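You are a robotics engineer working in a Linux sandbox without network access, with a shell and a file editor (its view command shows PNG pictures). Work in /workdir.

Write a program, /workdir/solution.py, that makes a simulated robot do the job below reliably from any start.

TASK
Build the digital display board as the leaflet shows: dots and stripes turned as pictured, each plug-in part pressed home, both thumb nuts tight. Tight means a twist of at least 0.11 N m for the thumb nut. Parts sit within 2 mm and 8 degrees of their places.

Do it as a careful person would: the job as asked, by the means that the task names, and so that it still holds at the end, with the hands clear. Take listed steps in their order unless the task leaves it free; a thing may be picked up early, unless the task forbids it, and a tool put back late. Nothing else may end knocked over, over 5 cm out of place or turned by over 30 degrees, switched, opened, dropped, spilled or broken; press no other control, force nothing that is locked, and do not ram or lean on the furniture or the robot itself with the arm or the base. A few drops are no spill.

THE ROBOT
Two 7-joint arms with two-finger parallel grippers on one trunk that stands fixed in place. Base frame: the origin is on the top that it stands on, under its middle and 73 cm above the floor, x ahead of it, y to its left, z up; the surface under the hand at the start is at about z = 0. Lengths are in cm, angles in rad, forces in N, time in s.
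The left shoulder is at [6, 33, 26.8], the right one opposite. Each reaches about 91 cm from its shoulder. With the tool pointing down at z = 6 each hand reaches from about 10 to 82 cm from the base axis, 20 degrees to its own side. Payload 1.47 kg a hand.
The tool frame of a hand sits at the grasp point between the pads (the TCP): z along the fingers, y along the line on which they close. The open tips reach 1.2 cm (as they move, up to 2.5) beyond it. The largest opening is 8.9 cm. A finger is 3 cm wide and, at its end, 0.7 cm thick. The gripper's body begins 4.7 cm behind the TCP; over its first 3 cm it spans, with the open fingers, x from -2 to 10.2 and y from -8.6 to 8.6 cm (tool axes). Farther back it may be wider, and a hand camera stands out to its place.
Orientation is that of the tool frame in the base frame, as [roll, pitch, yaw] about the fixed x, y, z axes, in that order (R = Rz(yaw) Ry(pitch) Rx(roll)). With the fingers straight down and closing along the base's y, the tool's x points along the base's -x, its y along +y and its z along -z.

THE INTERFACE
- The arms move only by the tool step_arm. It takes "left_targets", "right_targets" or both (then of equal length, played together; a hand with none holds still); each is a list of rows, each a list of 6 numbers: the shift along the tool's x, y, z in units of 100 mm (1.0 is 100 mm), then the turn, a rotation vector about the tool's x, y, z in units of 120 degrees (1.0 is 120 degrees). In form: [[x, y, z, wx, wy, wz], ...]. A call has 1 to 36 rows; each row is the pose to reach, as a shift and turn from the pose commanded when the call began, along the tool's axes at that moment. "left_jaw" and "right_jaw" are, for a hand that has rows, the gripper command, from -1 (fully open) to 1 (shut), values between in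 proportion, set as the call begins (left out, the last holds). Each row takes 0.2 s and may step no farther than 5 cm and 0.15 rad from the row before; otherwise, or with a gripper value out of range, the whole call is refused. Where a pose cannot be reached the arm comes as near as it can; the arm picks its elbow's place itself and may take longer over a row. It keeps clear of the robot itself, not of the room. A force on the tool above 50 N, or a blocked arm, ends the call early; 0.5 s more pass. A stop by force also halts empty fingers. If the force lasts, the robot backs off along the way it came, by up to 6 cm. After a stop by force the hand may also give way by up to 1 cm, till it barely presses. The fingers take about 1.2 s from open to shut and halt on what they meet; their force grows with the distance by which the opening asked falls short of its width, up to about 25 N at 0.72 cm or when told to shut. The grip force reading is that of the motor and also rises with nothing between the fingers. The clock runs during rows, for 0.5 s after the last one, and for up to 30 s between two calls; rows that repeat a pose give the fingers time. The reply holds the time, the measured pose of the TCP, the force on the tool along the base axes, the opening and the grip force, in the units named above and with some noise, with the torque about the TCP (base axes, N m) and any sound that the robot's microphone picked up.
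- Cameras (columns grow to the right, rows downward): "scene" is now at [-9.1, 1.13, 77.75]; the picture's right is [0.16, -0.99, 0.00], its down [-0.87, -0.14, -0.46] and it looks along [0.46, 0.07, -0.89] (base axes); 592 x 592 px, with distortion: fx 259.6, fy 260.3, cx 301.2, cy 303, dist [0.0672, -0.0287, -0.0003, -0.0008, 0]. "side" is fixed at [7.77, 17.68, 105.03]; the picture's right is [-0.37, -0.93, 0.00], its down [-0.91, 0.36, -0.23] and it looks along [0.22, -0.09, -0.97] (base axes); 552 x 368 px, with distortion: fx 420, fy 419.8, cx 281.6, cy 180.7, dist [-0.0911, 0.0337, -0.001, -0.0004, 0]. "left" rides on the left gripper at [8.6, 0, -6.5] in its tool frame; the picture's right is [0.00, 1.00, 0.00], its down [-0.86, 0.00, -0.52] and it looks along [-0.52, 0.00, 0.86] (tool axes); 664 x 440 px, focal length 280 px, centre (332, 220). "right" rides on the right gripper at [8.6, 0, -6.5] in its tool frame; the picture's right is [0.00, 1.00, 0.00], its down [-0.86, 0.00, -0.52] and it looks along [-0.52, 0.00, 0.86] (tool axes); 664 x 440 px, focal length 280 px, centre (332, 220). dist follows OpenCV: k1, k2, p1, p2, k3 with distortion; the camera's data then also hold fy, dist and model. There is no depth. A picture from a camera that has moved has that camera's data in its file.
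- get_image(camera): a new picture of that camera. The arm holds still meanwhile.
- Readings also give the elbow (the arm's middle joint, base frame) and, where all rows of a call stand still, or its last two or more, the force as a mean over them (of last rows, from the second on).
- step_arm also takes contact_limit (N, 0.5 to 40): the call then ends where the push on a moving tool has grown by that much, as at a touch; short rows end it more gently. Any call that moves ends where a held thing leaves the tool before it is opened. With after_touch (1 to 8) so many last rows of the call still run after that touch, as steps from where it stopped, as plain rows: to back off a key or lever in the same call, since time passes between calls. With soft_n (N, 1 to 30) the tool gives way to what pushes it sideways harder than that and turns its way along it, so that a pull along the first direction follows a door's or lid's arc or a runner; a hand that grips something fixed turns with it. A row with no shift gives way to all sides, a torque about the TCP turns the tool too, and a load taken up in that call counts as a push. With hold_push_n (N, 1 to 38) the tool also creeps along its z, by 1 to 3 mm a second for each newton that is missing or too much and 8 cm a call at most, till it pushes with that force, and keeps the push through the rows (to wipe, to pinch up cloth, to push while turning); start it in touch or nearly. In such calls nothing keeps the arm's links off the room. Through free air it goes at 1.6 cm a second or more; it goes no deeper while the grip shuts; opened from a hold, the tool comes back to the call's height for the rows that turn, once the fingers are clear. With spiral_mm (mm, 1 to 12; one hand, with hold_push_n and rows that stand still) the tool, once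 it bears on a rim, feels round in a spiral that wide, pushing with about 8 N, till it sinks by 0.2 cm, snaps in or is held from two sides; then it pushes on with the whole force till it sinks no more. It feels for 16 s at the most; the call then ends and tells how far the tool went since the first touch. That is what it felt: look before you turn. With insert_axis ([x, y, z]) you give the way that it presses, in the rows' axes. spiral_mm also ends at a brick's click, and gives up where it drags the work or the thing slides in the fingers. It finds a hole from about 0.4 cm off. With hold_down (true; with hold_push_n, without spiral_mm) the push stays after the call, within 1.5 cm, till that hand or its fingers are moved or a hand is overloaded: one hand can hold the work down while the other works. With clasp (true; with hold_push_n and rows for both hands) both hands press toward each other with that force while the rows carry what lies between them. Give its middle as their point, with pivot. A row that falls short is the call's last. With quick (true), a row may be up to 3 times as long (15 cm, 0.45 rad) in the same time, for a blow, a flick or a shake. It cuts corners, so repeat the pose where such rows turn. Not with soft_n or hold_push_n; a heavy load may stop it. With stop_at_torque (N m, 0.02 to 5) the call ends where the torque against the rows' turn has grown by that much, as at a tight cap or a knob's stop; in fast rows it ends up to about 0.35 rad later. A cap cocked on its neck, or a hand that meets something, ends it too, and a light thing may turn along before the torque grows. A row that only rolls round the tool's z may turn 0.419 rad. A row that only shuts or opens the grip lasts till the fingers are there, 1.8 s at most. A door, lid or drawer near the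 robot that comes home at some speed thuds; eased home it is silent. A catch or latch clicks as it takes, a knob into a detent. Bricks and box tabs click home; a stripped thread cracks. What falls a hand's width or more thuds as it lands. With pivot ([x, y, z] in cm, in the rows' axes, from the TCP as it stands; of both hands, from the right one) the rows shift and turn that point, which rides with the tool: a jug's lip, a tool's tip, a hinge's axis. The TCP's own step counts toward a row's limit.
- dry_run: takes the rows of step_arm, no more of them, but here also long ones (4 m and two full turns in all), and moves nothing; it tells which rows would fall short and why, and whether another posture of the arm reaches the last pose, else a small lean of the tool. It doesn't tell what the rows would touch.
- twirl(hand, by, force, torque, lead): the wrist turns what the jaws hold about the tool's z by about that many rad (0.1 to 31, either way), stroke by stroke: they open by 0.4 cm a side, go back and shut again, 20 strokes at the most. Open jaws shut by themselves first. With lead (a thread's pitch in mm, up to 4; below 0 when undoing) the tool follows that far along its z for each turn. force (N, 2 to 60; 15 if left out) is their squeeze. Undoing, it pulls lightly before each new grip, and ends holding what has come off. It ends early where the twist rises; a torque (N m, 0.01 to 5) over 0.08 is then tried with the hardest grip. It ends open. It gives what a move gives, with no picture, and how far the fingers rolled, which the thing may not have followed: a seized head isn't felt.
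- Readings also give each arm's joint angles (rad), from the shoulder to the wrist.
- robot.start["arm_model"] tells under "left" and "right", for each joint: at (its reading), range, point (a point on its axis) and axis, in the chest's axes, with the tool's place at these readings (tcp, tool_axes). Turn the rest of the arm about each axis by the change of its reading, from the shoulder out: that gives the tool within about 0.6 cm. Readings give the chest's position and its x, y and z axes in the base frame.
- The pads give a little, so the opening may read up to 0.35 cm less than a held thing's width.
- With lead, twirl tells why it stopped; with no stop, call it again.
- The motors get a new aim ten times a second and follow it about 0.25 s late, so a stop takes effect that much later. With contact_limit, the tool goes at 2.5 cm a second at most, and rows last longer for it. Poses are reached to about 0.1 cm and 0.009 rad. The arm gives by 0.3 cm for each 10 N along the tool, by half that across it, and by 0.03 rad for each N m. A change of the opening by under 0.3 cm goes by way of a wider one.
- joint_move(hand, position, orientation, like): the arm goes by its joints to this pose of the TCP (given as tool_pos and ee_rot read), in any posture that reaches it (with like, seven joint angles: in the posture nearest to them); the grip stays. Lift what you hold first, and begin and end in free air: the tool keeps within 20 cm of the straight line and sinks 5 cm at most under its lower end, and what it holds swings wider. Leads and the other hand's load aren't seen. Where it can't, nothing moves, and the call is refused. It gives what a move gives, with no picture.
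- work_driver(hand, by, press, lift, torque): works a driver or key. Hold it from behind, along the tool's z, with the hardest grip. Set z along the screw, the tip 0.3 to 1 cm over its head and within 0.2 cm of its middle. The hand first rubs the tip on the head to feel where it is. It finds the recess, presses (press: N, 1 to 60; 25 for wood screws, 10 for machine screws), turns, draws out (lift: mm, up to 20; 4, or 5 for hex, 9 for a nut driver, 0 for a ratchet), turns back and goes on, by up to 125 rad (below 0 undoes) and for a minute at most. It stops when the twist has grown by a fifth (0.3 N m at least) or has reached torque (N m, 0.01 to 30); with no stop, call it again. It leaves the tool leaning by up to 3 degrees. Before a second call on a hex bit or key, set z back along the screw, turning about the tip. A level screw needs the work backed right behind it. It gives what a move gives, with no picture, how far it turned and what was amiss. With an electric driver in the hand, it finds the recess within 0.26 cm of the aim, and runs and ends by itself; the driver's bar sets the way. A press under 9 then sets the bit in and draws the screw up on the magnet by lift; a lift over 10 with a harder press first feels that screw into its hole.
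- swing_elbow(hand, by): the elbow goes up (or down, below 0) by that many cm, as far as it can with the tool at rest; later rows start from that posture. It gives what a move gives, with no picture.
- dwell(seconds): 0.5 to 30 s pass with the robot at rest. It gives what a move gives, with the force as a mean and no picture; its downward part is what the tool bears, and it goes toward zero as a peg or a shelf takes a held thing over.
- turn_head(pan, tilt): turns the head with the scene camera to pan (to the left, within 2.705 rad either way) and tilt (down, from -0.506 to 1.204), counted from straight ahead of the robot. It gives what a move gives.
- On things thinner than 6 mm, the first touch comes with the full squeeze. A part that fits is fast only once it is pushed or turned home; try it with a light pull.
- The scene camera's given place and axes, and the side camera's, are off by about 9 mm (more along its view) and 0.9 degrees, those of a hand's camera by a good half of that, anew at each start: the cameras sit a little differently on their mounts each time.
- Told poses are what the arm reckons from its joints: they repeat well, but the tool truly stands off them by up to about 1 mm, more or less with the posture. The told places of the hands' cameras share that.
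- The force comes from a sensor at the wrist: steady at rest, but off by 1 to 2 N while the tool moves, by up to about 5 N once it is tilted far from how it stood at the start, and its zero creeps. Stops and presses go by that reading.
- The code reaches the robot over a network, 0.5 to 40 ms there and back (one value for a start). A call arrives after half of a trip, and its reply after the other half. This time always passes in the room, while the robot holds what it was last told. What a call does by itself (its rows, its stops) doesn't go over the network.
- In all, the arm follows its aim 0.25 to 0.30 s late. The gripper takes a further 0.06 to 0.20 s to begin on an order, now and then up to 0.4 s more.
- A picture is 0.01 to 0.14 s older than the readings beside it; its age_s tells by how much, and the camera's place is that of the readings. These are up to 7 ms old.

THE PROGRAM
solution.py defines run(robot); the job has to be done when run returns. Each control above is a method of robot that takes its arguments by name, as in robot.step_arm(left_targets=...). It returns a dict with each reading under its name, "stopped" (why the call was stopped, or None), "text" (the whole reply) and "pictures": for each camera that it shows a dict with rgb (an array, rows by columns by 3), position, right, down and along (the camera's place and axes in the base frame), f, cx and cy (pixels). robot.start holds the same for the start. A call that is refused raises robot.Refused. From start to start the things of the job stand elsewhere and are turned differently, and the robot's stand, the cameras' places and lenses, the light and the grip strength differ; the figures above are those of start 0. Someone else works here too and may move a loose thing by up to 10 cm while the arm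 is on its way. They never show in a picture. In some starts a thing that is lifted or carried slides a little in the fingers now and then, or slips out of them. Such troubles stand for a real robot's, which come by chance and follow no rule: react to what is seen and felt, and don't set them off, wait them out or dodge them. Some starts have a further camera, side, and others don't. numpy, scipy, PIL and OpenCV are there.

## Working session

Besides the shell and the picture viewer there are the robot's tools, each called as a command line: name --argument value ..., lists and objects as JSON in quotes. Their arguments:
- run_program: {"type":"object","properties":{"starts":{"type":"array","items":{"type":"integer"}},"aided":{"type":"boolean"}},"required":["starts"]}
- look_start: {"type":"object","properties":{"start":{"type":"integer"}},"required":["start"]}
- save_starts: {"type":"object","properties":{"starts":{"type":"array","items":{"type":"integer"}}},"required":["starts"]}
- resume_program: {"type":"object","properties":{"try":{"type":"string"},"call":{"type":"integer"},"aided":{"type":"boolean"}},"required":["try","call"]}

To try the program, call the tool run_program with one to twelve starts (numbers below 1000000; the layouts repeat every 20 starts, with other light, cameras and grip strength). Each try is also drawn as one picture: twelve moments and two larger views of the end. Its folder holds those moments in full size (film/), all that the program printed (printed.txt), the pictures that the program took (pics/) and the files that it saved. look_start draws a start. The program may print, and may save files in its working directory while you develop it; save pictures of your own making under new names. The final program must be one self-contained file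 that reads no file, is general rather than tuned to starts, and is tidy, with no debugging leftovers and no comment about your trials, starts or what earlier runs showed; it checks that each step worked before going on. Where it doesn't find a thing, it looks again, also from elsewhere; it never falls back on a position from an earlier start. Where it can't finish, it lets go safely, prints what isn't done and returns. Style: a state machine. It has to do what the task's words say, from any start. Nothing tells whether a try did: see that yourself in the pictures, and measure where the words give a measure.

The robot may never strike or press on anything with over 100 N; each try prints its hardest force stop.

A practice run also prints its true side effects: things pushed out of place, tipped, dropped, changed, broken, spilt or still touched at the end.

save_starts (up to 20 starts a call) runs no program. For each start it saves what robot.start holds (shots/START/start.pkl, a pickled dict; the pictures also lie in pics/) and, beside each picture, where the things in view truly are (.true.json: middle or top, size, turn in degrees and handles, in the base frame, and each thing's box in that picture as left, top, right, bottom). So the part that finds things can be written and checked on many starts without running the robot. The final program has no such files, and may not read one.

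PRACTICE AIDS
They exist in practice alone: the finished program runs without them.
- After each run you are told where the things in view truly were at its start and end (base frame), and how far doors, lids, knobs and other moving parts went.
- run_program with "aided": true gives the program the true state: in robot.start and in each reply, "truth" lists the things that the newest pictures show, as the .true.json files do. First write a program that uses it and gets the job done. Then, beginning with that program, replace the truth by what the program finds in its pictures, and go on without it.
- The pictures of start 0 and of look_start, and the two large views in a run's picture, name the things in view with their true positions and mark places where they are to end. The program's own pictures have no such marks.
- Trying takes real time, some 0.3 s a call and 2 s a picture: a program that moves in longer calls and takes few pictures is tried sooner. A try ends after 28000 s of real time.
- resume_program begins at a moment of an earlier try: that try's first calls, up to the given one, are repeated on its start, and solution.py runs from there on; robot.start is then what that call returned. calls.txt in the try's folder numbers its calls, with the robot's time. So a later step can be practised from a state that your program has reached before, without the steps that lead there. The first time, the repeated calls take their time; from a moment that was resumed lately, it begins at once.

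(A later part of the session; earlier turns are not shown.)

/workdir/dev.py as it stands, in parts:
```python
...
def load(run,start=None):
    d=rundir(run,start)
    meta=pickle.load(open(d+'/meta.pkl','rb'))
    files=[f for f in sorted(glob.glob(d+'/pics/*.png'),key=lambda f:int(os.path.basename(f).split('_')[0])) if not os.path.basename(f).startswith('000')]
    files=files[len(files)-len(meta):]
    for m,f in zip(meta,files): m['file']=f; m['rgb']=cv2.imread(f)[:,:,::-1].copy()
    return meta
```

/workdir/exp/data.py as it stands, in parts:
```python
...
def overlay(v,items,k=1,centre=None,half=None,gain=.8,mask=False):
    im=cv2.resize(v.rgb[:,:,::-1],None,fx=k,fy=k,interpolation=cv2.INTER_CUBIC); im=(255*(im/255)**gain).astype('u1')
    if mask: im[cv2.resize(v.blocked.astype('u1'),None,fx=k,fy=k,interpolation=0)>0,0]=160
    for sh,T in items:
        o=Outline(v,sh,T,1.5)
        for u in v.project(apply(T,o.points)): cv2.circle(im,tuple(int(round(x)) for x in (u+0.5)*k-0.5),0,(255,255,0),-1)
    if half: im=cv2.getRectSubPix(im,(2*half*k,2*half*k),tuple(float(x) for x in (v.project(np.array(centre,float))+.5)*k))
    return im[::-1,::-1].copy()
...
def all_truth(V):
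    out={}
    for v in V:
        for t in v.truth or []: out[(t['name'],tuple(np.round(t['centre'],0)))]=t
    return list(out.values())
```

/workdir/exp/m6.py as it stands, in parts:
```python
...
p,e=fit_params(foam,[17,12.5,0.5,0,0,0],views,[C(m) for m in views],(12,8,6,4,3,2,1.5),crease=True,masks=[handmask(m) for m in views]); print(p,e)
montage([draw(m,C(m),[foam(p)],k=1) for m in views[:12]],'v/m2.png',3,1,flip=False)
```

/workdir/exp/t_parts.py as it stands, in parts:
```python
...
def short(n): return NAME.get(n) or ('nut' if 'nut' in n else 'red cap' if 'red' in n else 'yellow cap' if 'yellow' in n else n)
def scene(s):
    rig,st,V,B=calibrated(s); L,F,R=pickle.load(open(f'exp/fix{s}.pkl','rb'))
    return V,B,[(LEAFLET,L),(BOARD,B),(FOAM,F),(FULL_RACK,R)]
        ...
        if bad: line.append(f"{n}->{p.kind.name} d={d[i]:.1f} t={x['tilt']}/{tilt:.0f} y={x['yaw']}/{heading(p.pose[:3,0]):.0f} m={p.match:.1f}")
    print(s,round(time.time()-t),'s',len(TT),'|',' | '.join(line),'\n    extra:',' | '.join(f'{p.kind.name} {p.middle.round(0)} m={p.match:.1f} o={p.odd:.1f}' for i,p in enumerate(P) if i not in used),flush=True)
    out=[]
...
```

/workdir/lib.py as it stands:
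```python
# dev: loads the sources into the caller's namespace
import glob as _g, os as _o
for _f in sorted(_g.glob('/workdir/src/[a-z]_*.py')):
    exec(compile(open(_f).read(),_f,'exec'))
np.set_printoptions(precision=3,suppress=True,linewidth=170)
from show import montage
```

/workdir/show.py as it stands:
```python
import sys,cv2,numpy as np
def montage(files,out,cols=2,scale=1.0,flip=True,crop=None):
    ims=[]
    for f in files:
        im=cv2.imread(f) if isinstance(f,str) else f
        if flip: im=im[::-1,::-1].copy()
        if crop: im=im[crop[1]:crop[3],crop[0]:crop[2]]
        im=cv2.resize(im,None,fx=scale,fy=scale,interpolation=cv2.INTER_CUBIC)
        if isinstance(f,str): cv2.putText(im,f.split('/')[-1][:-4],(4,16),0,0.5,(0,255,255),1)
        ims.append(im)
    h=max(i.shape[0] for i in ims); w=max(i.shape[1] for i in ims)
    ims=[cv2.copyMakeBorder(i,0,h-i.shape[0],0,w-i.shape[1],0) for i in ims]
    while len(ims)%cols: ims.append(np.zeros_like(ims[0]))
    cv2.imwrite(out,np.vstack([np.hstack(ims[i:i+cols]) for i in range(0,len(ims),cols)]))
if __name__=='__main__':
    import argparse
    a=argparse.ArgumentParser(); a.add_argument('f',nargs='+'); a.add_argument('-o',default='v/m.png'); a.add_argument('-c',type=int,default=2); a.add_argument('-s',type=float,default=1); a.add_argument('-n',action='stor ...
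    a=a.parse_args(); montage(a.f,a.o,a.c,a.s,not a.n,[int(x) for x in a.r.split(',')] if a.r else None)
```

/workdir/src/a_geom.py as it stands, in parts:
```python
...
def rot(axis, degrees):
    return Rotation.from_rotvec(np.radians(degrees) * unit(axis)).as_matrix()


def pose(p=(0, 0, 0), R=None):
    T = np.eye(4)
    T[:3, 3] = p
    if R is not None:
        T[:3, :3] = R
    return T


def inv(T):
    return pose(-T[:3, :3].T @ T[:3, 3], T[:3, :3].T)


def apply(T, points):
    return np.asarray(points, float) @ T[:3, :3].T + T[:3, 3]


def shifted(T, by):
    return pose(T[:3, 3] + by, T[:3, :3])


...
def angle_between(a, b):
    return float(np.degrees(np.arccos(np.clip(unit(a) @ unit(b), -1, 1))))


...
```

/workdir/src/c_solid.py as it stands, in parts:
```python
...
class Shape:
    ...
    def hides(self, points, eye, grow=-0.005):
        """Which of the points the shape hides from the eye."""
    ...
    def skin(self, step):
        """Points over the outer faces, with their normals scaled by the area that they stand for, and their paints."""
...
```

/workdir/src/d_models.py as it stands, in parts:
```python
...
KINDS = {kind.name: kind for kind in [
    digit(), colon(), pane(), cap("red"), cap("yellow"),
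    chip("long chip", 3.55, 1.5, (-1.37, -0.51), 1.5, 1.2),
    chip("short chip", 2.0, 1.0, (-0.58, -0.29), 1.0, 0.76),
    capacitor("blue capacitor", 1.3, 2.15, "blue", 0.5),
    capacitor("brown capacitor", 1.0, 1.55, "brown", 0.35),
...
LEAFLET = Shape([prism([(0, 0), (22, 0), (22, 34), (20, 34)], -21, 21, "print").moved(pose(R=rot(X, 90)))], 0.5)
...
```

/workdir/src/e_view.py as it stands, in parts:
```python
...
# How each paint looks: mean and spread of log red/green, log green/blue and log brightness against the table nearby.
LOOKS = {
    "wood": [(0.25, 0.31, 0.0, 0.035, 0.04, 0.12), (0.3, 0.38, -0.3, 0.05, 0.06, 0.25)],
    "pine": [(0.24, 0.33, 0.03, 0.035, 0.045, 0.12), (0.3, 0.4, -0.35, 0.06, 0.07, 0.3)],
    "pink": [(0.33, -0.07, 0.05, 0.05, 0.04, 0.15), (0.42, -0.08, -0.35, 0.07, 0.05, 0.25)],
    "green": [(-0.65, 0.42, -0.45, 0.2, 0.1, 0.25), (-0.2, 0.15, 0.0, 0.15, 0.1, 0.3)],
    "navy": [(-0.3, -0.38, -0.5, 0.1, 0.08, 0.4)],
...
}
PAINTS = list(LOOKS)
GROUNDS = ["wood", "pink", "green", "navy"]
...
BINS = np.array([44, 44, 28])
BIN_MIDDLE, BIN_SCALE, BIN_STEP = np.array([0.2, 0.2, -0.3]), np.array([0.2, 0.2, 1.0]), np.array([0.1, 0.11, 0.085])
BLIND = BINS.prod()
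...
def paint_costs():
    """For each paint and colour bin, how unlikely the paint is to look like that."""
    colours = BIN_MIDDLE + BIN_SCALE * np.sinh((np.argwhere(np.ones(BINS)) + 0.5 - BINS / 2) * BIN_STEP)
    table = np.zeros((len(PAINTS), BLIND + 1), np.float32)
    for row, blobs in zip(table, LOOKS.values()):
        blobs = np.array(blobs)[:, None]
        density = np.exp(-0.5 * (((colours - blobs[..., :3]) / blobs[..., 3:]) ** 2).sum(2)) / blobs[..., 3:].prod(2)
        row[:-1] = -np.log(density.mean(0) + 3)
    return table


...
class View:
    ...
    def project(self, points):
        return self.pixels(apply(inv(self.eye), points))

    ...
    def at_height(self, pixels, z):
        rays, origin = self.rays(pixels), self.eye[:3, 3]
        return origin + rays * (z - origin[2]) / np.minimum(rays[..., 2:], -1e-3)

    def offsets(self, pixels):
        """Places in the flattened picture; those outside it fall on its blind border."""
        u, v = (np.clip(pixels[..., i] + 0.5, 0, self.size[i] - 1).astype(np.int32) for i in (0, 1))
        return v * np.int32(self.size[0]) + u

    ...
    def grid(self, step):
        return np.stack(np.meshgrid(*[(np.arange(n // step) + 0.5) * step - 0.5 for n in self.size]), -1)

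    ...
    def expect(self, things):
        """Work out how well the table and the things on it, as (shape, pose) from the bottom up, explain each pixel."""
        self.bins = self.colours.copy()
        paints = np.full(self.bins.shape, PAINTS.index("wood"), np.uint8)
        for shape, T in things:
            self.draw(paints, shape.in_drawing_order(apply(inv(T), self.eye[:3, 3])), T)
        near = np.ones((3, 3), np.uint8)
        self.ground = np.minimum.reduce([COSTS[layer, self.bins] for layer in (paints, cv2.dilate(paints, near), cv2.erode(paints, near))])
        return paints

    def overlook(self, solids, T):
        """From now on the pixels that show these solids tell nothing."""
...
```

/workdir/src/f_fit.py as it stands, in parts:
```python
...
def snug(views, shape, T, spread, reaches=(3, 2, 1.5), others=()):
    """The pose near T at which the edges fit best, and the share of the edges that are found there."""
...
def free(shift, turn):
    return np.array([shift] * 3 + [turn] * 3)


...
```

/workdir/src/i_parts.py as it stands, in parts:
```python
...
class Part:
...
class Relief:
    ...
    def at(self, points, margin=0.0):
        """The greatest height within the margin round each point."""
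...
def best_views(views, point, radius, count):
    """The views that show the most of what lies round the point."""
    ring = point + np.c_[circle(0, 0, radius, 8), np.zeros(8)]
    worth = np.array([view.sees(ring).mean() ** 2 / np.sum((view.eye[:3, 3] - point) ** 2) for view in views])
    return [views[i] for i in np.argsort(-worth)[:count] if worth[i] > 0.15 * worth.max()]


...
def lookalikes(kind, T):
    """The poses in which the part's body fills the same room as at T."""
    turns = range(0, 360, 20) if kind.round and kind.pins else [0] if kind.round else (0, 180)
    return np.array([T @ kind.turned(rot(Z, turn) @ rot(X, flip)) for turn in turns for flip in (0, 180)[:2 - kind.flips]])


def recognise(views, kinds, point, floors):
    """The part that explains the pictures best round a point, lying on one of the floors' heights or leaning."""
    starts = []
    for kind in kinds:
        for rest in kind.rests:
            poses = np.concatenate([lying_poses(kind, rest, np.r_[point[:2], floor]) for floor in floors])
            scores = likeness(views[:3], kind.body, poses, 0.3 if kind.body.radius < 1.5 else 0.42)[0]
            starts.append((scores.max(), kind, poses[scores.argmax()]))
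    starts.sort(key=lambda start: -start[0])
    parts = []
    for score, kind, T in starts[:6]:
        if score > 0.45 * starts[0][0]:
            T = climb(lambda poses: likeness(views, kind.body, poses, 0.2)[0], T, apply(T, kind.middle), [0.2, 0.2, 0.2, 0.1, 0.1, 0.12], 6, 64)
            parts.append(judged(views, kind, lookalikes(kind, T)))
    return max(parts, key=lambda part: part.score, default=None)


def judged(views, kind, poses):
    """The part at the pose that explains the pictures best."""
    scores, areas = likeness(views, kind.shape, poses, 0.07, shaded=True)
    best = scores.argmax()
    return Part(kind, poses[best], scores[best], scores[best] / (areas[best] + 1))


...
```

```bash
cd /workdir; python3 - <<'EOF'
p='src/i_parts.py'; s=open(p).read()
s=s.replace('''            parts.append(judged(views, kind, lookalikes(kind, T)))''','''            T = snug(views, kind.body, T, free(0.15, 0.08), (3, 2.5))[0]
            parts.append(judged(views, kind, lookalikes(kind, T)))''')
open(p,'w').write(s)
p='src/e_view.py'; s=open(p).read()
s=s.replace('''        return paints

    def overlook''','''        for shape, T in things:
            if shape is LEAFLET:
                self.overlook(shape.solids, shifted(T, -0.3 * T[:3, 0]))
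        return paints

    def overlook''')
old=s[s.index('LOOKS = {'):s.index('PAINTS = list')]
ns={}; exec(old,ns)
new='LOOKS = {\n'+''.join(f'    "{k}": {[tuple(list(b)+[round(1/len(v),2)]) for b in v]},\n' for k,v in ns['LOOKS'].items())+'}\n'
s=s.replace(old,new)
s=s.replace('''        density = np.exp(-0.5 * (((colours - blobs[..., :3]) / blobs[..., 3:]) ** 2).sum(2)) / blobs[..., 3:].prod(2)
        row[:-1] = -np.log(density.mean(0) + 3)''','''        density = np.exp(-0.5 * (((colours - blobs[..., :3]) / blobs[..., 3:6]) ** 2).sum(2)) / blobs[..., 3:6].prod(2)
        row[:-1] = -np.log((density * blobs[..., 6]).sum(0) + 3)''')
open(p,'w').write(s)
EOF
cat > exp/learn.py <<'EOF'
# gathers colour histograms per paint from the survey pictures
from t_parts import *
def gather(H,V,G,P,stride=3):
    for v in V:
        paints=v.expect(G)
        for p in P: v.overlook(p.kind.shape.solids,p.pose)
        flat=(cv2.erode(paints,np.ones((3,3),'u1'))==cv2.dilate(paints,np.ones((3,3),'u1')))&(v.bins!=BLIND)
        g=v.at_height(v.grid(1),0); flat&=(g[...,0]>2)&(g[...,0]<G[1][1][0,3]+25)&(abs(g[...,1]-G[1][1][1,3])<48)
        np.add.at(H,(paints[flat][::stride],v.bins[flat][::stride]),stride*.02)
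        for p in P:
            if np.linalg.norm(p.middle-v.eye[:3,3])>32: continue
            pts,ar,pa=p.kind.shape.skin(.07); eye=apply(inv(p.pose),v.eye[:3,3]); d=np.linalg.norm(eye-pts,axis=1)
            w=np.maximum(0,np.sum(ar*(eye-pts),1))*280**2/d**3*~p.kind.shape.hides(pts,eye)
            for sh,T in G[1:]+[q.thing for q in P if q is not p and np.linalg.norm(q.middle-p.middle)<6]:
                if np.linalg.norm(apply(T,sh.centre)-p.middle)<sh.radius+3: w*=~sh.hides(apply(inv(T)@p.pose,pts),apply(inv(T),v.eye[:3,3]))
            np.add.at(H,(pa,v.colours.ravel()[v.offsets(v.project(apply(p.pose,pts)))]),w)
if __name__=='__main__':
  for s in map(int,sys.argv[1:]):
    V,B,G=scene(s); H=np.zeros((len(PAINTS),BLIND+1),'f4'); P=[]
    for v in V: v.expect(G)
    found=[Part(KINDS[n],T,a,b) for n,T,a,b in pickle.load(open(f'exp/parts{s}.pkl','rb'))]
    for x in all_truth(V):
        k=KINDS[short(x['name'])]; c=np.array(x['centre'])
        if k.name=='pane': continue
        R=rot(Z,x['yaw'])@(rot(Y,90) if k.name=='fuse' else rot(X,90) if k.name=='cell' else np.eye(3)); near=best_views(V,c,1,4)
        if x['tilt']<2 or k.name in('fuse','cell'):
            T=pose(c,R)@pose(-k.shape.centre); T=snug(near,k.body,T,free(.1,.1) if x['tilt']>1 else [.1,.1,.05,0,0,.02],(2.5,2),others=G[1:])[0]
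            P.append(judged(near,k,lookalikes(k,T)[::2]) if k.round and k.pins else Part(k,T))
        else: P+=[p for p in found if p.kind is k and np.linalg.norm(apply(p.pose,k.shape.centre)-c)<.3 and abs(angle_between(p.pose[:3,2],Z)-x['tilt'])<12]
    for p in found:
        if p.kind.name in('nut','red cap','yellow cap') and p.match>1.5 and all(np.linalg.norm(p.middle-q.middle)>1 for q in P): P.append(p)
    gather(H,V,G,P); np.save(f'exp/hist{s}.npy',H.astype('f2'))
EOF
cat > exp/gmm.py <<'EOF'
from lib import *
import glob,re
H=sum(np.load(f).astype('f4') for f in glob.glob('exp/hist*.npy'))[:,:-1]
C=BIN_MIDDLE+BIN_SCALE*np.sinh((np.argwhere(np.ones(BINS))+.5-BINS/2)*BIN_STEP)
N={'wood':4,'pine':3,'pink':3,'green':4,'navy':3,'black':4,'metal':4,'mirror':4,'grey':3,'glass':3}
FIXED={'paper','print'}; out={}
for name,h in zip(PAINTS,H):
    if name in FIXED or h.sum()<100: out[name]=LOOKS[name]; continue
    m=h>0; x=C[m]; w=h[m]/h.sum(); n=N.get(name,2); best=None
    for seed in range(4):
        r=np.random.default_rng(seed); mu=x[r.choice(len(x),n,p=w/w.sum(dtype='f8') if abs(w.sum(dtype='f8')-1)<1e-9 else w.astype('f8')/w.astype('f8').sum())]; sd=np.tile([.1,.1,.3],(n,1)); pi=np.full(n,1/n)
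        for it in range(60):
            d=np.exp(-.5*(((x[:,None]-mu)/sd)**2).sum(2))/sd.prod(1)*pi; ll=w@np.log(d.sum(1)+1); g=d/(d.sum(1,keepdims=True)+1)*w[:,None]
            pi=g.sum(0)+1e-9; mu=g.T@x/pi[:,None]; sd=np.sqrt(np.einsum('nk,nkd->kd',g,(x[:,None]-mu)**2)/pi[:,None]+np.array([.018,.02,.07])**2); pi=pi/pi.sum()
        if best is None or ll>best[0]: best=ll,mu,sd,pi
    ll,mu,sd,pi=best; o=np.argsort(-pi)
    out[name]=[tuple(float(round(v,2))+0. for v in np.r_[mu[i],sd[i],pi[i]]) for i in o if pi[i]>.01]
    print(name,int(h.sum()),round(ll,1),out[name])
s=open('src/e_view.py').read(); old=s[s.index('LOOKS = {'):s.index('PAINTS = list')]
def fmt(k,v):
    rows=[', '.join(str(b) for b in v[i:i+2]) for i in range(0,len(v),2)]
    return f'    "{k}": ['+(',\n'+' '*(len(k)+9)).join(rows)+'],\n'
open('src/e_view.py','w').write(s.replace(old,'LOOKS = {\n'+''.join(fmt(k,v) for k,v in out.items())+'}\n'))
EOF
cat > par.sh <<'EOF'
#!/bin/bash
# runs a per-layout script on all 20 layouts on two cores
./py $1 0 1 2 3 4 5 6 7 8 9 > /tmp/a.txt 2>&1 & ./py $1 10 11 12 13 14 15 16 17 18 19 > /tmp/b.txt 2>&1; wait; cat /tmp/a.txt /tmp/b.txt
EOF
chmod +x par.sh; time ./par.sh exp/t_parts.py > /tmp/c.txt; grep -c MISS /tmp/c.txt; ./par.sh exp/learn.py; ./py exp/gmm.py
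```

```text
16
wood 1067290 8.5 [(0.25, 0.3, -0.01, 0.03, 0.04, 0.08, 0.47), (0.25, 0.3, -0.01, 0.03, 0.04, 0.08, 0.44), (0.25, 0.29, -0.01, 0.03, 0.04, 0.09, 0.07), (0.21, 0.19, -0.02, 0.03, 0.04, 0.15, 0.01)]
pine 65982 7.5 [(0.23, 0.32, 0.03, 0.03, 0.04, 0.1, 0.72), (0.25, 0.35, -0.08, 0.03, 0.04, 0.15, 0.19), (0.33, 0.41, -0.69, 0.04, 0.07, 0.17, 0.09)]
pink 88056 7.8 [(0.39, -0.04, 0.06, 0.03, 0.03, 0.11, 0.89), (0.44, 0.0, -0.45, 0.04, 0.06, 0.17, 0.06), (0.51, -0.05, -0.56, 0.04, 0.03, 0.16, 0.05)]
green 137541 5.9 [(-0.48, 0.35, -0.45, 0.07, 0.04, 0.11, 0.46), (-0.32, 0.25, -0.41, 0.06, 0.04, 0.13, 0.33), (-0.65, 0.42, -0.46, 0.02, 0.03, 0.1, 0.11), (-0.13, 0.14, -0.13, 0.07, 0.05, 0.25, 0.09)]
navy 43662 6.1 [(-0.09, -0.2, -0.41, 0.04, 0.04, 0.19, 0.38), (-0.16, -0.26, -0.37, 0.04, 0.03, 0.15, 0.36), (-0.22, -0.31, -0.38, 0.04, 0.04, 0.11, 0.26)]
black 492359 5.9 [(0.06, 0.02, -0.63, 0.03, 0.04, 0.18, 0.64), (0.07, 0.06, 0.12, 0.03, 0.03, 0.33, 0.15), (0.15, 0.1, -0.71, 0.04, 0.05, 0.36, 0.13), (0.22, 0.22, -0.61, 0.04, 0.05, 0.47, 0.08)]
white 107483 7.2 [(0.06, 0.06, 0.47, 0.03, 0.03, 0.15, 0.83), (0.08, 0.06, -0.28, 0.03, 0.04, 0.37, 0.17)]
grey 141817 5.9 [(0.14, 0.11, -0.08, 0.03, 0.04, 0.18, 0.44), (0.2, 0.2, -0.34, 0.03, 0.05, 0.2, 0.33), (0.08, 0.04, -0.03, 0.03, 0.04, 0.41, 0.23)]
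text 8304 7.7 [(0.04, 0.03, 0.0, 0.02, 0.03, 0.19, 0.77), (0.05, 0.02, -0.56, 0.03, 0.04, 0.16, 0.23)]
red 29311 3.8 [(0.84, 0.14, -0.31, 0.2, 0.08, 0.19, 0.79), (0.99, 0.34, -1.07, 0.08, 0.08, 0.19, 0.21)]
yellow 23562 4.6 [(0.19, 0.88, 0.16, 0.04, 0.18, 0.13, 0.69), (0.3, 0.96, -0.53, 0.05, 0.27, 0.23, 0.31)]
orange 56115 4.4 [(0.4, 0.72, 0.05, 0.05, 0.2, 0.16, 0.67), (0.49, 0.87, -0.6, 0.05, 0.17, 0.2, 0.33)]
blue 16852 4.3 [(-0.28, -0.49, -0.34, 0.08, 0.06, 0.16, 0.59), (-0.02, -0.27, -0.26, 0.11, 0.14, 0.36, 0.41)]
brown 17657 4.7 [(0.58, 0.26, -0.61, 0.07, 0.06, 0.22, 0.62), (0.34, 0.17, -0.27, 0.1, 0.08, 0.25, 0.38)]
stripe 3813 5.1 [(0.08, 0.04, 0.29, 0.04, 0.05, 0.18, 0.63), (0.17, 0.07, -0.14, 0.07, 0.1, 0.23, 0.37)]
metal 20779 5.0 [(0.06, 0.02, 0.26, 0.04, 0.04, 0.24, 0.46), (0.25, 0.27, -0.29, 0.04, 0.06, 0.17, 0.24), (0.15, 0.12, -0.08, 0.04, 0.05, 0.15, 0.22), (0.08, 0.01, -0.31, 0.19, 0.15, 0.22, 0.09)]
wire 1801 4.5 [(0.23, 0.19, -0.24, 0.05, 0.08, 0.24, 0.7), (0.1, 0.02, 0.12, 0.05, 0.08, 0.33, 0.3)]
mirror 6721 7.7 [(0.26, 0.33, -0.29, 0.02, 0.03, 0.13, 0.82), (0.2, 0.2, -0.17, 0.03, 0.04, 0.14, 0.08), (0.23, 0.25, -0.19, 0.02, 0.04, 0.14, 0.06), (0.14, 0.11, -0.01, 0.03, 0.04, 0.13, 0.04)]
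brass 36320 5.3 [(0.25, 0.68, -0.12, 0.04, 0.09, 0.23, 0.86), (0.04, 0.27, 0.54, 0.05, 0.2, 0.16, 0.14)]
knurl 14075 4.7 [(0.46, 1.01, -0.78, 0.04, 0.15, 0.14, 0.59), (0.32, 0.57, -0.37, 0.05, 0.18, 0.19, 0.41)]
glass 23655 6.1 [(1.05, 0.15, -1.36, 0.02, 0.05, 0.16, 0.65), (0.87, 0.15, -1.14, 0.11, 0.09, 0.23, 0.21), (1.05, 0.28, -1.24, 0.02, 0.09, 0.14, 0.14)]
hole 6913 4.3 [(0.06, 0.08, -0.17, 0.03, 0.04, 0.52, 0.8), (0.27, 0.74, -0.46, 0.05, 0.15, 0.32, 0.2)]
pit 3357 6.0 [(0.05, 0.0, -1.06, 0.03, 0.03, 0.39, 0.89), (0.56, -0.06, -0.75, 0.12, 0.03, 0.37, 0.11)]
real	4m29.713s
user	8m42.945s
sys	0m8.439s
```

```bash
cd /workdir; sed -i "s/f'{p.kind.name} {p.middle.round(0)} m={p.match:.1f} o={p.odd:.1f}'/f'{p.kind.name} {p.middle[0]:.0f},{p.middle[1]:.0f} m{p.match:.1f} o{p.odd:.1f}'/" exp/t_parts.py; time ./par.sh exp/t_parts.py | cut -c1-520
```

```text
0 24 s 17 | brown capacitor->brown capacitor d=0.4 t=90/85 y=118.0/116 m=3.2 | yellow cap->yellow cap d=0.1 t=0/81 y=74.0/103 m=3.1 
    extra: nut 23,5 m3.8 o3.2 | nut 19,-11 m2.8 o2.6 | cell 38,37 m1.5 o1.9 | cell 58,32 m2.5 o1.8 | brown capacitor 41,38 m1.9 o1.6 | cell 5,3 m2.5 o1.5 | cell 6,0 m3.7 o1.3 | digit 4,41 m1.1 o1.2 | digit 5,40 m1.2 o1.1 | digit 2,5 m1.8 o1.0 | cell 55,-11 m1.8 o0.9 | cell 32,37 m0.9 o0.9 | cell 39,39 m2.1 o0.8
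1 28 s 15 | colon->colon d=0.5 t=180/1 y=-121.0/-121 m=4.2 | long chip->long chip d=0.5 t=90/4 y=-37.0/139 m=3.3 
    extra: nut 41,-11 m4.2 o3.3 | yellow cap 16,-21 m3.4 o3.1 | red cap 13,-5 m3.0 o3.0 | nut 40,-18 m3.2 o2.9 | cell 6,2 m4.7 o2.9 | cell 33,32 m2.3 o2.4 | cell 21,23 m2.2 o2.3 | cell 6,-0 m4.2 o2.1 | cell 36,33 m2.9 o1.4 | short chip 22,26 m1.8 o1.2 | cell 49,14 m2.2 o1.1 | cell 5,3 m1.6 o1.0 | cell 50,-29 m3.8 o1.0
2 28 s 15 | short chip->short chip d=0.2 t=0/17 y=-94.0/-94 m=4.0 | relay->relay d=0.3 t=90/1 y=59.0/-121 m=2.6 
    extra: nut 15,-30 m2.8 o3.2 | cell 6,1 m3.9 o3.1 | nut 36,-25 m3.4 o3.1 | cell 6,-1 m4.3 o3.0 | red cap 10,-3 m2.6 o2.9 | colon 25,27 m1.3 o2.4 | yellow cap 36,-30 m2.5 o2.3 | cell 30,27 m1.5 o2.0 | cell 33,12 m2.6 o1.3 | digit 2,-7 m1.3 o1.3 | digit 9,27 m1.2 o0.9 | cell 12,13 m1.7 o0.9 | cell 5,3 m1.3 o0.9 | cell 10,28 m2.1 o0.9 | colon 14,18 m1.6 o0.8 | cell 33,8 m2.8 o0.8
3 22 s 15 |  
    extra: nut 35,-23 m3.9 o3.5 | red cap 38,6 m2.7 o3.1 | nut 45,-42 m3.2 o2.8 | yellow cap 36,-30 m3.3 o2.7 | cell 5,3 m2.7 o2.3 | cell 6,0 m4.3 o1.6 | cell 11,37 m2.0 o1.2 | cell 5,-2 m3.0 o1.2 | cell 21,-36 m0.9 o1.1 | digit 3,5 m2.0 o1.0 | cell 14,17 m1.8 o0.9
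4 25 s 15 | colon->colon d=0.4 t=90/9 y=73.0/78 m=4.5 | relay->relay d=0.4 t=0/90 y=179.0/-1 m=3.6 
    extra: nut 22,-5 m4.2 o3.4 | nut 23,-23 m3.8 o3.2 | yellow cap 11,-21 m3.6 o3.0 | red cap 24,-15 m2.9 o2.8 | cell 35,31 m1.9 o2.1 | cell 5,3 m3.9 o2.0 | digit 2,6 m2.4 o1.8 | colon 26,16 m1.0 o1.8 | cell 54,15 m3.2 o1.7 | digit 3,26 m1.8 o1.7 | digit 7,39 m2.0 o1.5 | cell 28,32 m1.4 o1.3 | digit -0,-26 m3.9 o1.2
5 23 s 15 | fuse->colon d=0.2 t=14/161 y=-69.0/26 m=2.6 
    extra: yellow cap 19,-7 m3.6 o3.0 | red cap 44,4 m3.0 o2.9 | nut 44,-25 m2.4 o2.7 | nut 19,-20 m3.4 o2.7 | digit 1,39 m3.0 o2.3 | digit 5,41 m2.5 o2.1 | cell 54,27 m3.1 o2.0 | cell 5,3 m2.4 o1.7 | digit 6,41 m1.6 o1.7 | colon 42,20 m0.9 o1.3 | cell 26,-33 m1.3 o1.2 | cell 23,-13 m1.5 o1.1 | digit 2,5 m1.7 o1.1 | cell 6,1 m3.5 o1.1 | colon 2,40 m2.7 o1.1 | cell 33,17 m1.5 o1.0 | digit 1,25 m2.7 o1.0 | cell 55,-16 m2.3 o0.9 | cell 43,33 m2.3 o0.9 | digit 5,44 m0.9 o0.9 | digit 3,27 m1.6 o0.9 | cell 5,-1 m2.2 o0.9
6 27 s 15 | buzzer->buzzer d=0.2 t=0/62 y=-146.0/-111 m=4.2 
    extra: nut 45,-40 m3.7 o3.3 | nut 17,-16 m3.6 o2.9 | yellow cap 10,-14 m3.4 o2.9 | red cap 46,-27 m3.0 o2.6 | cell 27,27 m2.2 o2.1 | cell 5,3 m3.0 o1.8 | cell 35,33 m0.7 o1.5 | digit 1,5 m1.8 o1.4 | cell 40,35 m1.6 o1.2 | digit 0,-26 m3.3 o1.2 | cell 6,-0 m3.6 o1.2 | cell 55,21 m3.0 o1.1 | cell 42,25 m1.1 o1.1 | cell 54,-21 m2.3 o1.0 | cell 39,37 m2.4 o0.9 | cell 35,34 m2.8 o0.9 | cell 24,21 m1.8 o0.9
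7 27 s 16 |  
    extra: nut 11,-41 m4.1 o3.2 | cell 6,1 m4.0 o3.1 | nut 14,-28 m4.2 o3.1 | yellow cap 20,-23 m3.2 o2.9 | cell 6,-0 m3.3 o2.7 | fuse 31,-34 m0.7 o2.5 | fuse 31,-38 m0.9 o2.4 | cell 41,25 m3.6 o2.1 | cell 45,25 m3.1 o1.7 | fuse 31,-34 m1.3 o1.6 | short chip 31,-42 m0.6 o1.6 | buzzer 18,5 m2.1 o1.3 | brown capacitor 19,27 m2.0 o1.2 | digit -3,-6 m1.8 o1.2 | digit 16,10 m1.5 o1.1
8 23 s 15 | short chip->short chip d=0.5 t=180/5 y=90.0/-89 m=3.7 
    extra: nut 46,-5 m4.0 o3.3 | nut 54,-32 m4.6 o3.1 | yellow cap 39,-42 m3.9 o3.0 | red cap 19,-4 m2.8 o3.0 | cell 5,3 m3.4 o2.2 | digit 3,26 m2.0 o1.9 | cell 39,33 m0.7 o1.4 | digit 0,-6 m1.4 o1.3 | digit 2,6 m2.5 o1.3 | cell 42,14 m1.2 o1.1 | cell 6,0 m3.7 o1.1 | cell 41,12 m1.7 o1.0 | digit 34,11 m1.8 o1.0 | cell 22,31 m2.8 o1.0 | colon 4,4 m1.0 o0.9 | cell 44,34 m2.2 o0.8
9 24 s 15 | brown capacitor->brown capacitor d=0.5 t=90/89 y=-90.0/96 m=3.8 
    extra: nut 23,-22 m4.0 o3.4 | nut 51,-21 m4.1 o3.2 | yellow cap 39,-11 m3.7 o3.1 | red cap 42,-21 m2.7 o2.7 | cell 5,2 m3.8 o2.6 | colon 22,27 m2.4 o2.1 | cell 6,-0 m4.3 o1.9 | cell 49,29 m4.0 o1.9 | cell 54,29 m2.0 o1.7 | fuse 21,28 m1.8 o1.4 | cell 27,32 m2.6 o1.2 | fuse 28,30 m0.8 o1.0 | cell 19,22 m2.2 o0.9 | cell 51,29 m2.5 o0.8
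10 29 s 15 |  
    extra: nut 16,-15 m4.0 o3.5 | nut 22,-34 m3.0 o3.1 | yellow cap 49,-43 m3.7 o2.8 | red cap 25,-40 m2.9 o2.8 | brown capacitor 42,-25 m0.5 o2.3 | cell 5,3 m2.7 o2.3 | brown capacitor 42,-25 m0.8 o1.7 | cell 6,1 m4.4 o1.6 | digit 25,-9 m0.7 o1.4 | cell 42,14 m1.4 o1.3 | cell 36,-20 m1.0 o1.3 | digit 2,6 m1.9 o1.2 | colon 3,4 m1.7 o1.2
11 22 s 15 | short chip->short chip d=0.5 t=180/2 y=99.0/99 m=3.2 | blue capacitor->brown capacitor d=0.4 t=0/5 y=83.0/85 m=2.3 
    extra: nut 44,-6 m3.9 o3.4 | yellow cap 24,-6 m3.2 o3.0 | nut 45,-33 m4.1 o2.8 | red cap 43,10 m2.8 o2.7 | colon 25,10 m2.6 o1.7 | cell 5,3 m3.6 o1.7 | digit 2,41 m1.4 o1.4 | digit 5,41 m1.1 o1.3 | cell 5,0 m3.7 o1.0 | cell 55,-15 m2.5 o1.0 | digit -0,39 m1.2 o1.0 | cell 26,-1 m0.9 o1.0 | cell 51,27 m2.4 o0.9 | cell 42,32 m1.8 o0.9 | colon 2,5 m1.3 o0.9 | digit 23,1 m1.2 o0.8
12 23 s 15 | colon->colon d=0.4 t=90/2 y=-178.0/147 m=3.5 | relay->relay d=0.4 t=0/88 y=69.0/-111 m=3.0 
    extra: cell 6,2 m4.1 o3.4 | nut 5,-8 m3.4 o3.3 | nut 35,-7 m4.3 o3.2 | cell 6,-1 m3.8 o3.2 | red cap 37,3 m3.0 o3.1 | yellow cap 43,-28 m3.6 o2.9 | cell 41,26 m4.1 o2.6 | cell 44,27 m2.8 o1.9 | cell 25,42 m2.7 o1.8 | cell 19,33 m2.2 o1.5 | cell 47,26 m2.7 o1.4 | cell 33,13 m2.2 o1.4 | cell 33,15 m1.5 o1.4 | digit 41,25 m3.1 o1.1 | digit 2,7 m1.6 o1.1 | digit 9,39 m2.2 o1.1 | cell 18,-36 m0.9 o1.1 | cell 5,-2 m2.7 o0.8 | cell 51,27 m2.2 o0.8 | fuse 22,14 m0.7 o0.8
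13 27 s 15 |  
    extra: nut 14,-44 m3.6 o3.2 | yellow cap 31,-46 m3.7 o3.0 | red cap 22,-2 m2.7 o2.7 | nut 8,-43 m4.1 o2.7 | cell 5,4 m2.6 o2.4 | colon 27,11 m1.5 o1.9 | cell 55,5 m4.3 o1.9 | cell 58,5 m1.8 o1.7 | cell 42,11 m2.0 o1.5 | cell 6,2 m4.6 o1.5 | digit 2,4 m2.0 o1.3 | cell 38,0 m2.5 o1.1 | digit 2,-39 m1.2 o1.1 | cell 29,21 m0.8 o1.0 | cell 42,8 m1.7 o1.0
Traceback (most recent call last):
  File "/workdir/exp/t_parts.py", line 25, in <module>
    v=best_views(V,p.middle,1,1)[0]; im=overlay(v,[p.thing],k=3,centre=p.middle,half=30); cv2.putText(im,f'{p.kind.name} {p.match:.1f}',(2,12),0,.45,(0,255,255),1); out.append(im)
      ~~~~~~~~~~~~~~~~~~~~~~~~~~^^^
IndexError: list index out of range
real	4m33.807s
user	6m16.675s
sys	0m6.053s
```

```bash
cd /workdir; cat > exp/q.py <<'EOF'
from t_parts import *
out=[]
for s,names in ((1,('colon','long chip')),(4,('colon','relay')),(8,('short chip',)),(2,('relay',)),(11,('blue capacitor','short chip')),(6,('buzzer',)),(5,('fuse',))):
    V,B,G=scene(s)
    for x in all_truth(V):
        if short(x['name']) in names:
            c=np.array(x['centre'])
            for v in best_views(V,c,1,3): 
                im=overlay(v,[],k=4,centre=c,half=30); cv2.putText(im,f"{s} {short(x['name'])} {x['tilt']}",(2,12),0,.45,(0,255,255),1); out.append(im)
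montage(out,'v/m.png',6,1,flip=False)
out=[]
for s,c in ((1,(6,0,1)),(5,(3,40,1)),(9,(52,29,1)),(12,(42,26,1)),(7,(31,-36,2)),(1,(33,32,.5))):
    V,B,G=scene(s); c=np.array(c,float)
    for v in V: v.expect(G)
    v=sorted(V,key=lambda v:np.linalg.norm(v.project(c)-[332,270]))[0]; v.blocked=v.bins==BLIND
    out.append(overlay(v,[],k=2,centre=c,half=110,mask=True))
montage(out,'v/m2.png',3,1,flip=False)
EOF
./py exp/q.py
```

```text
(no output)
```

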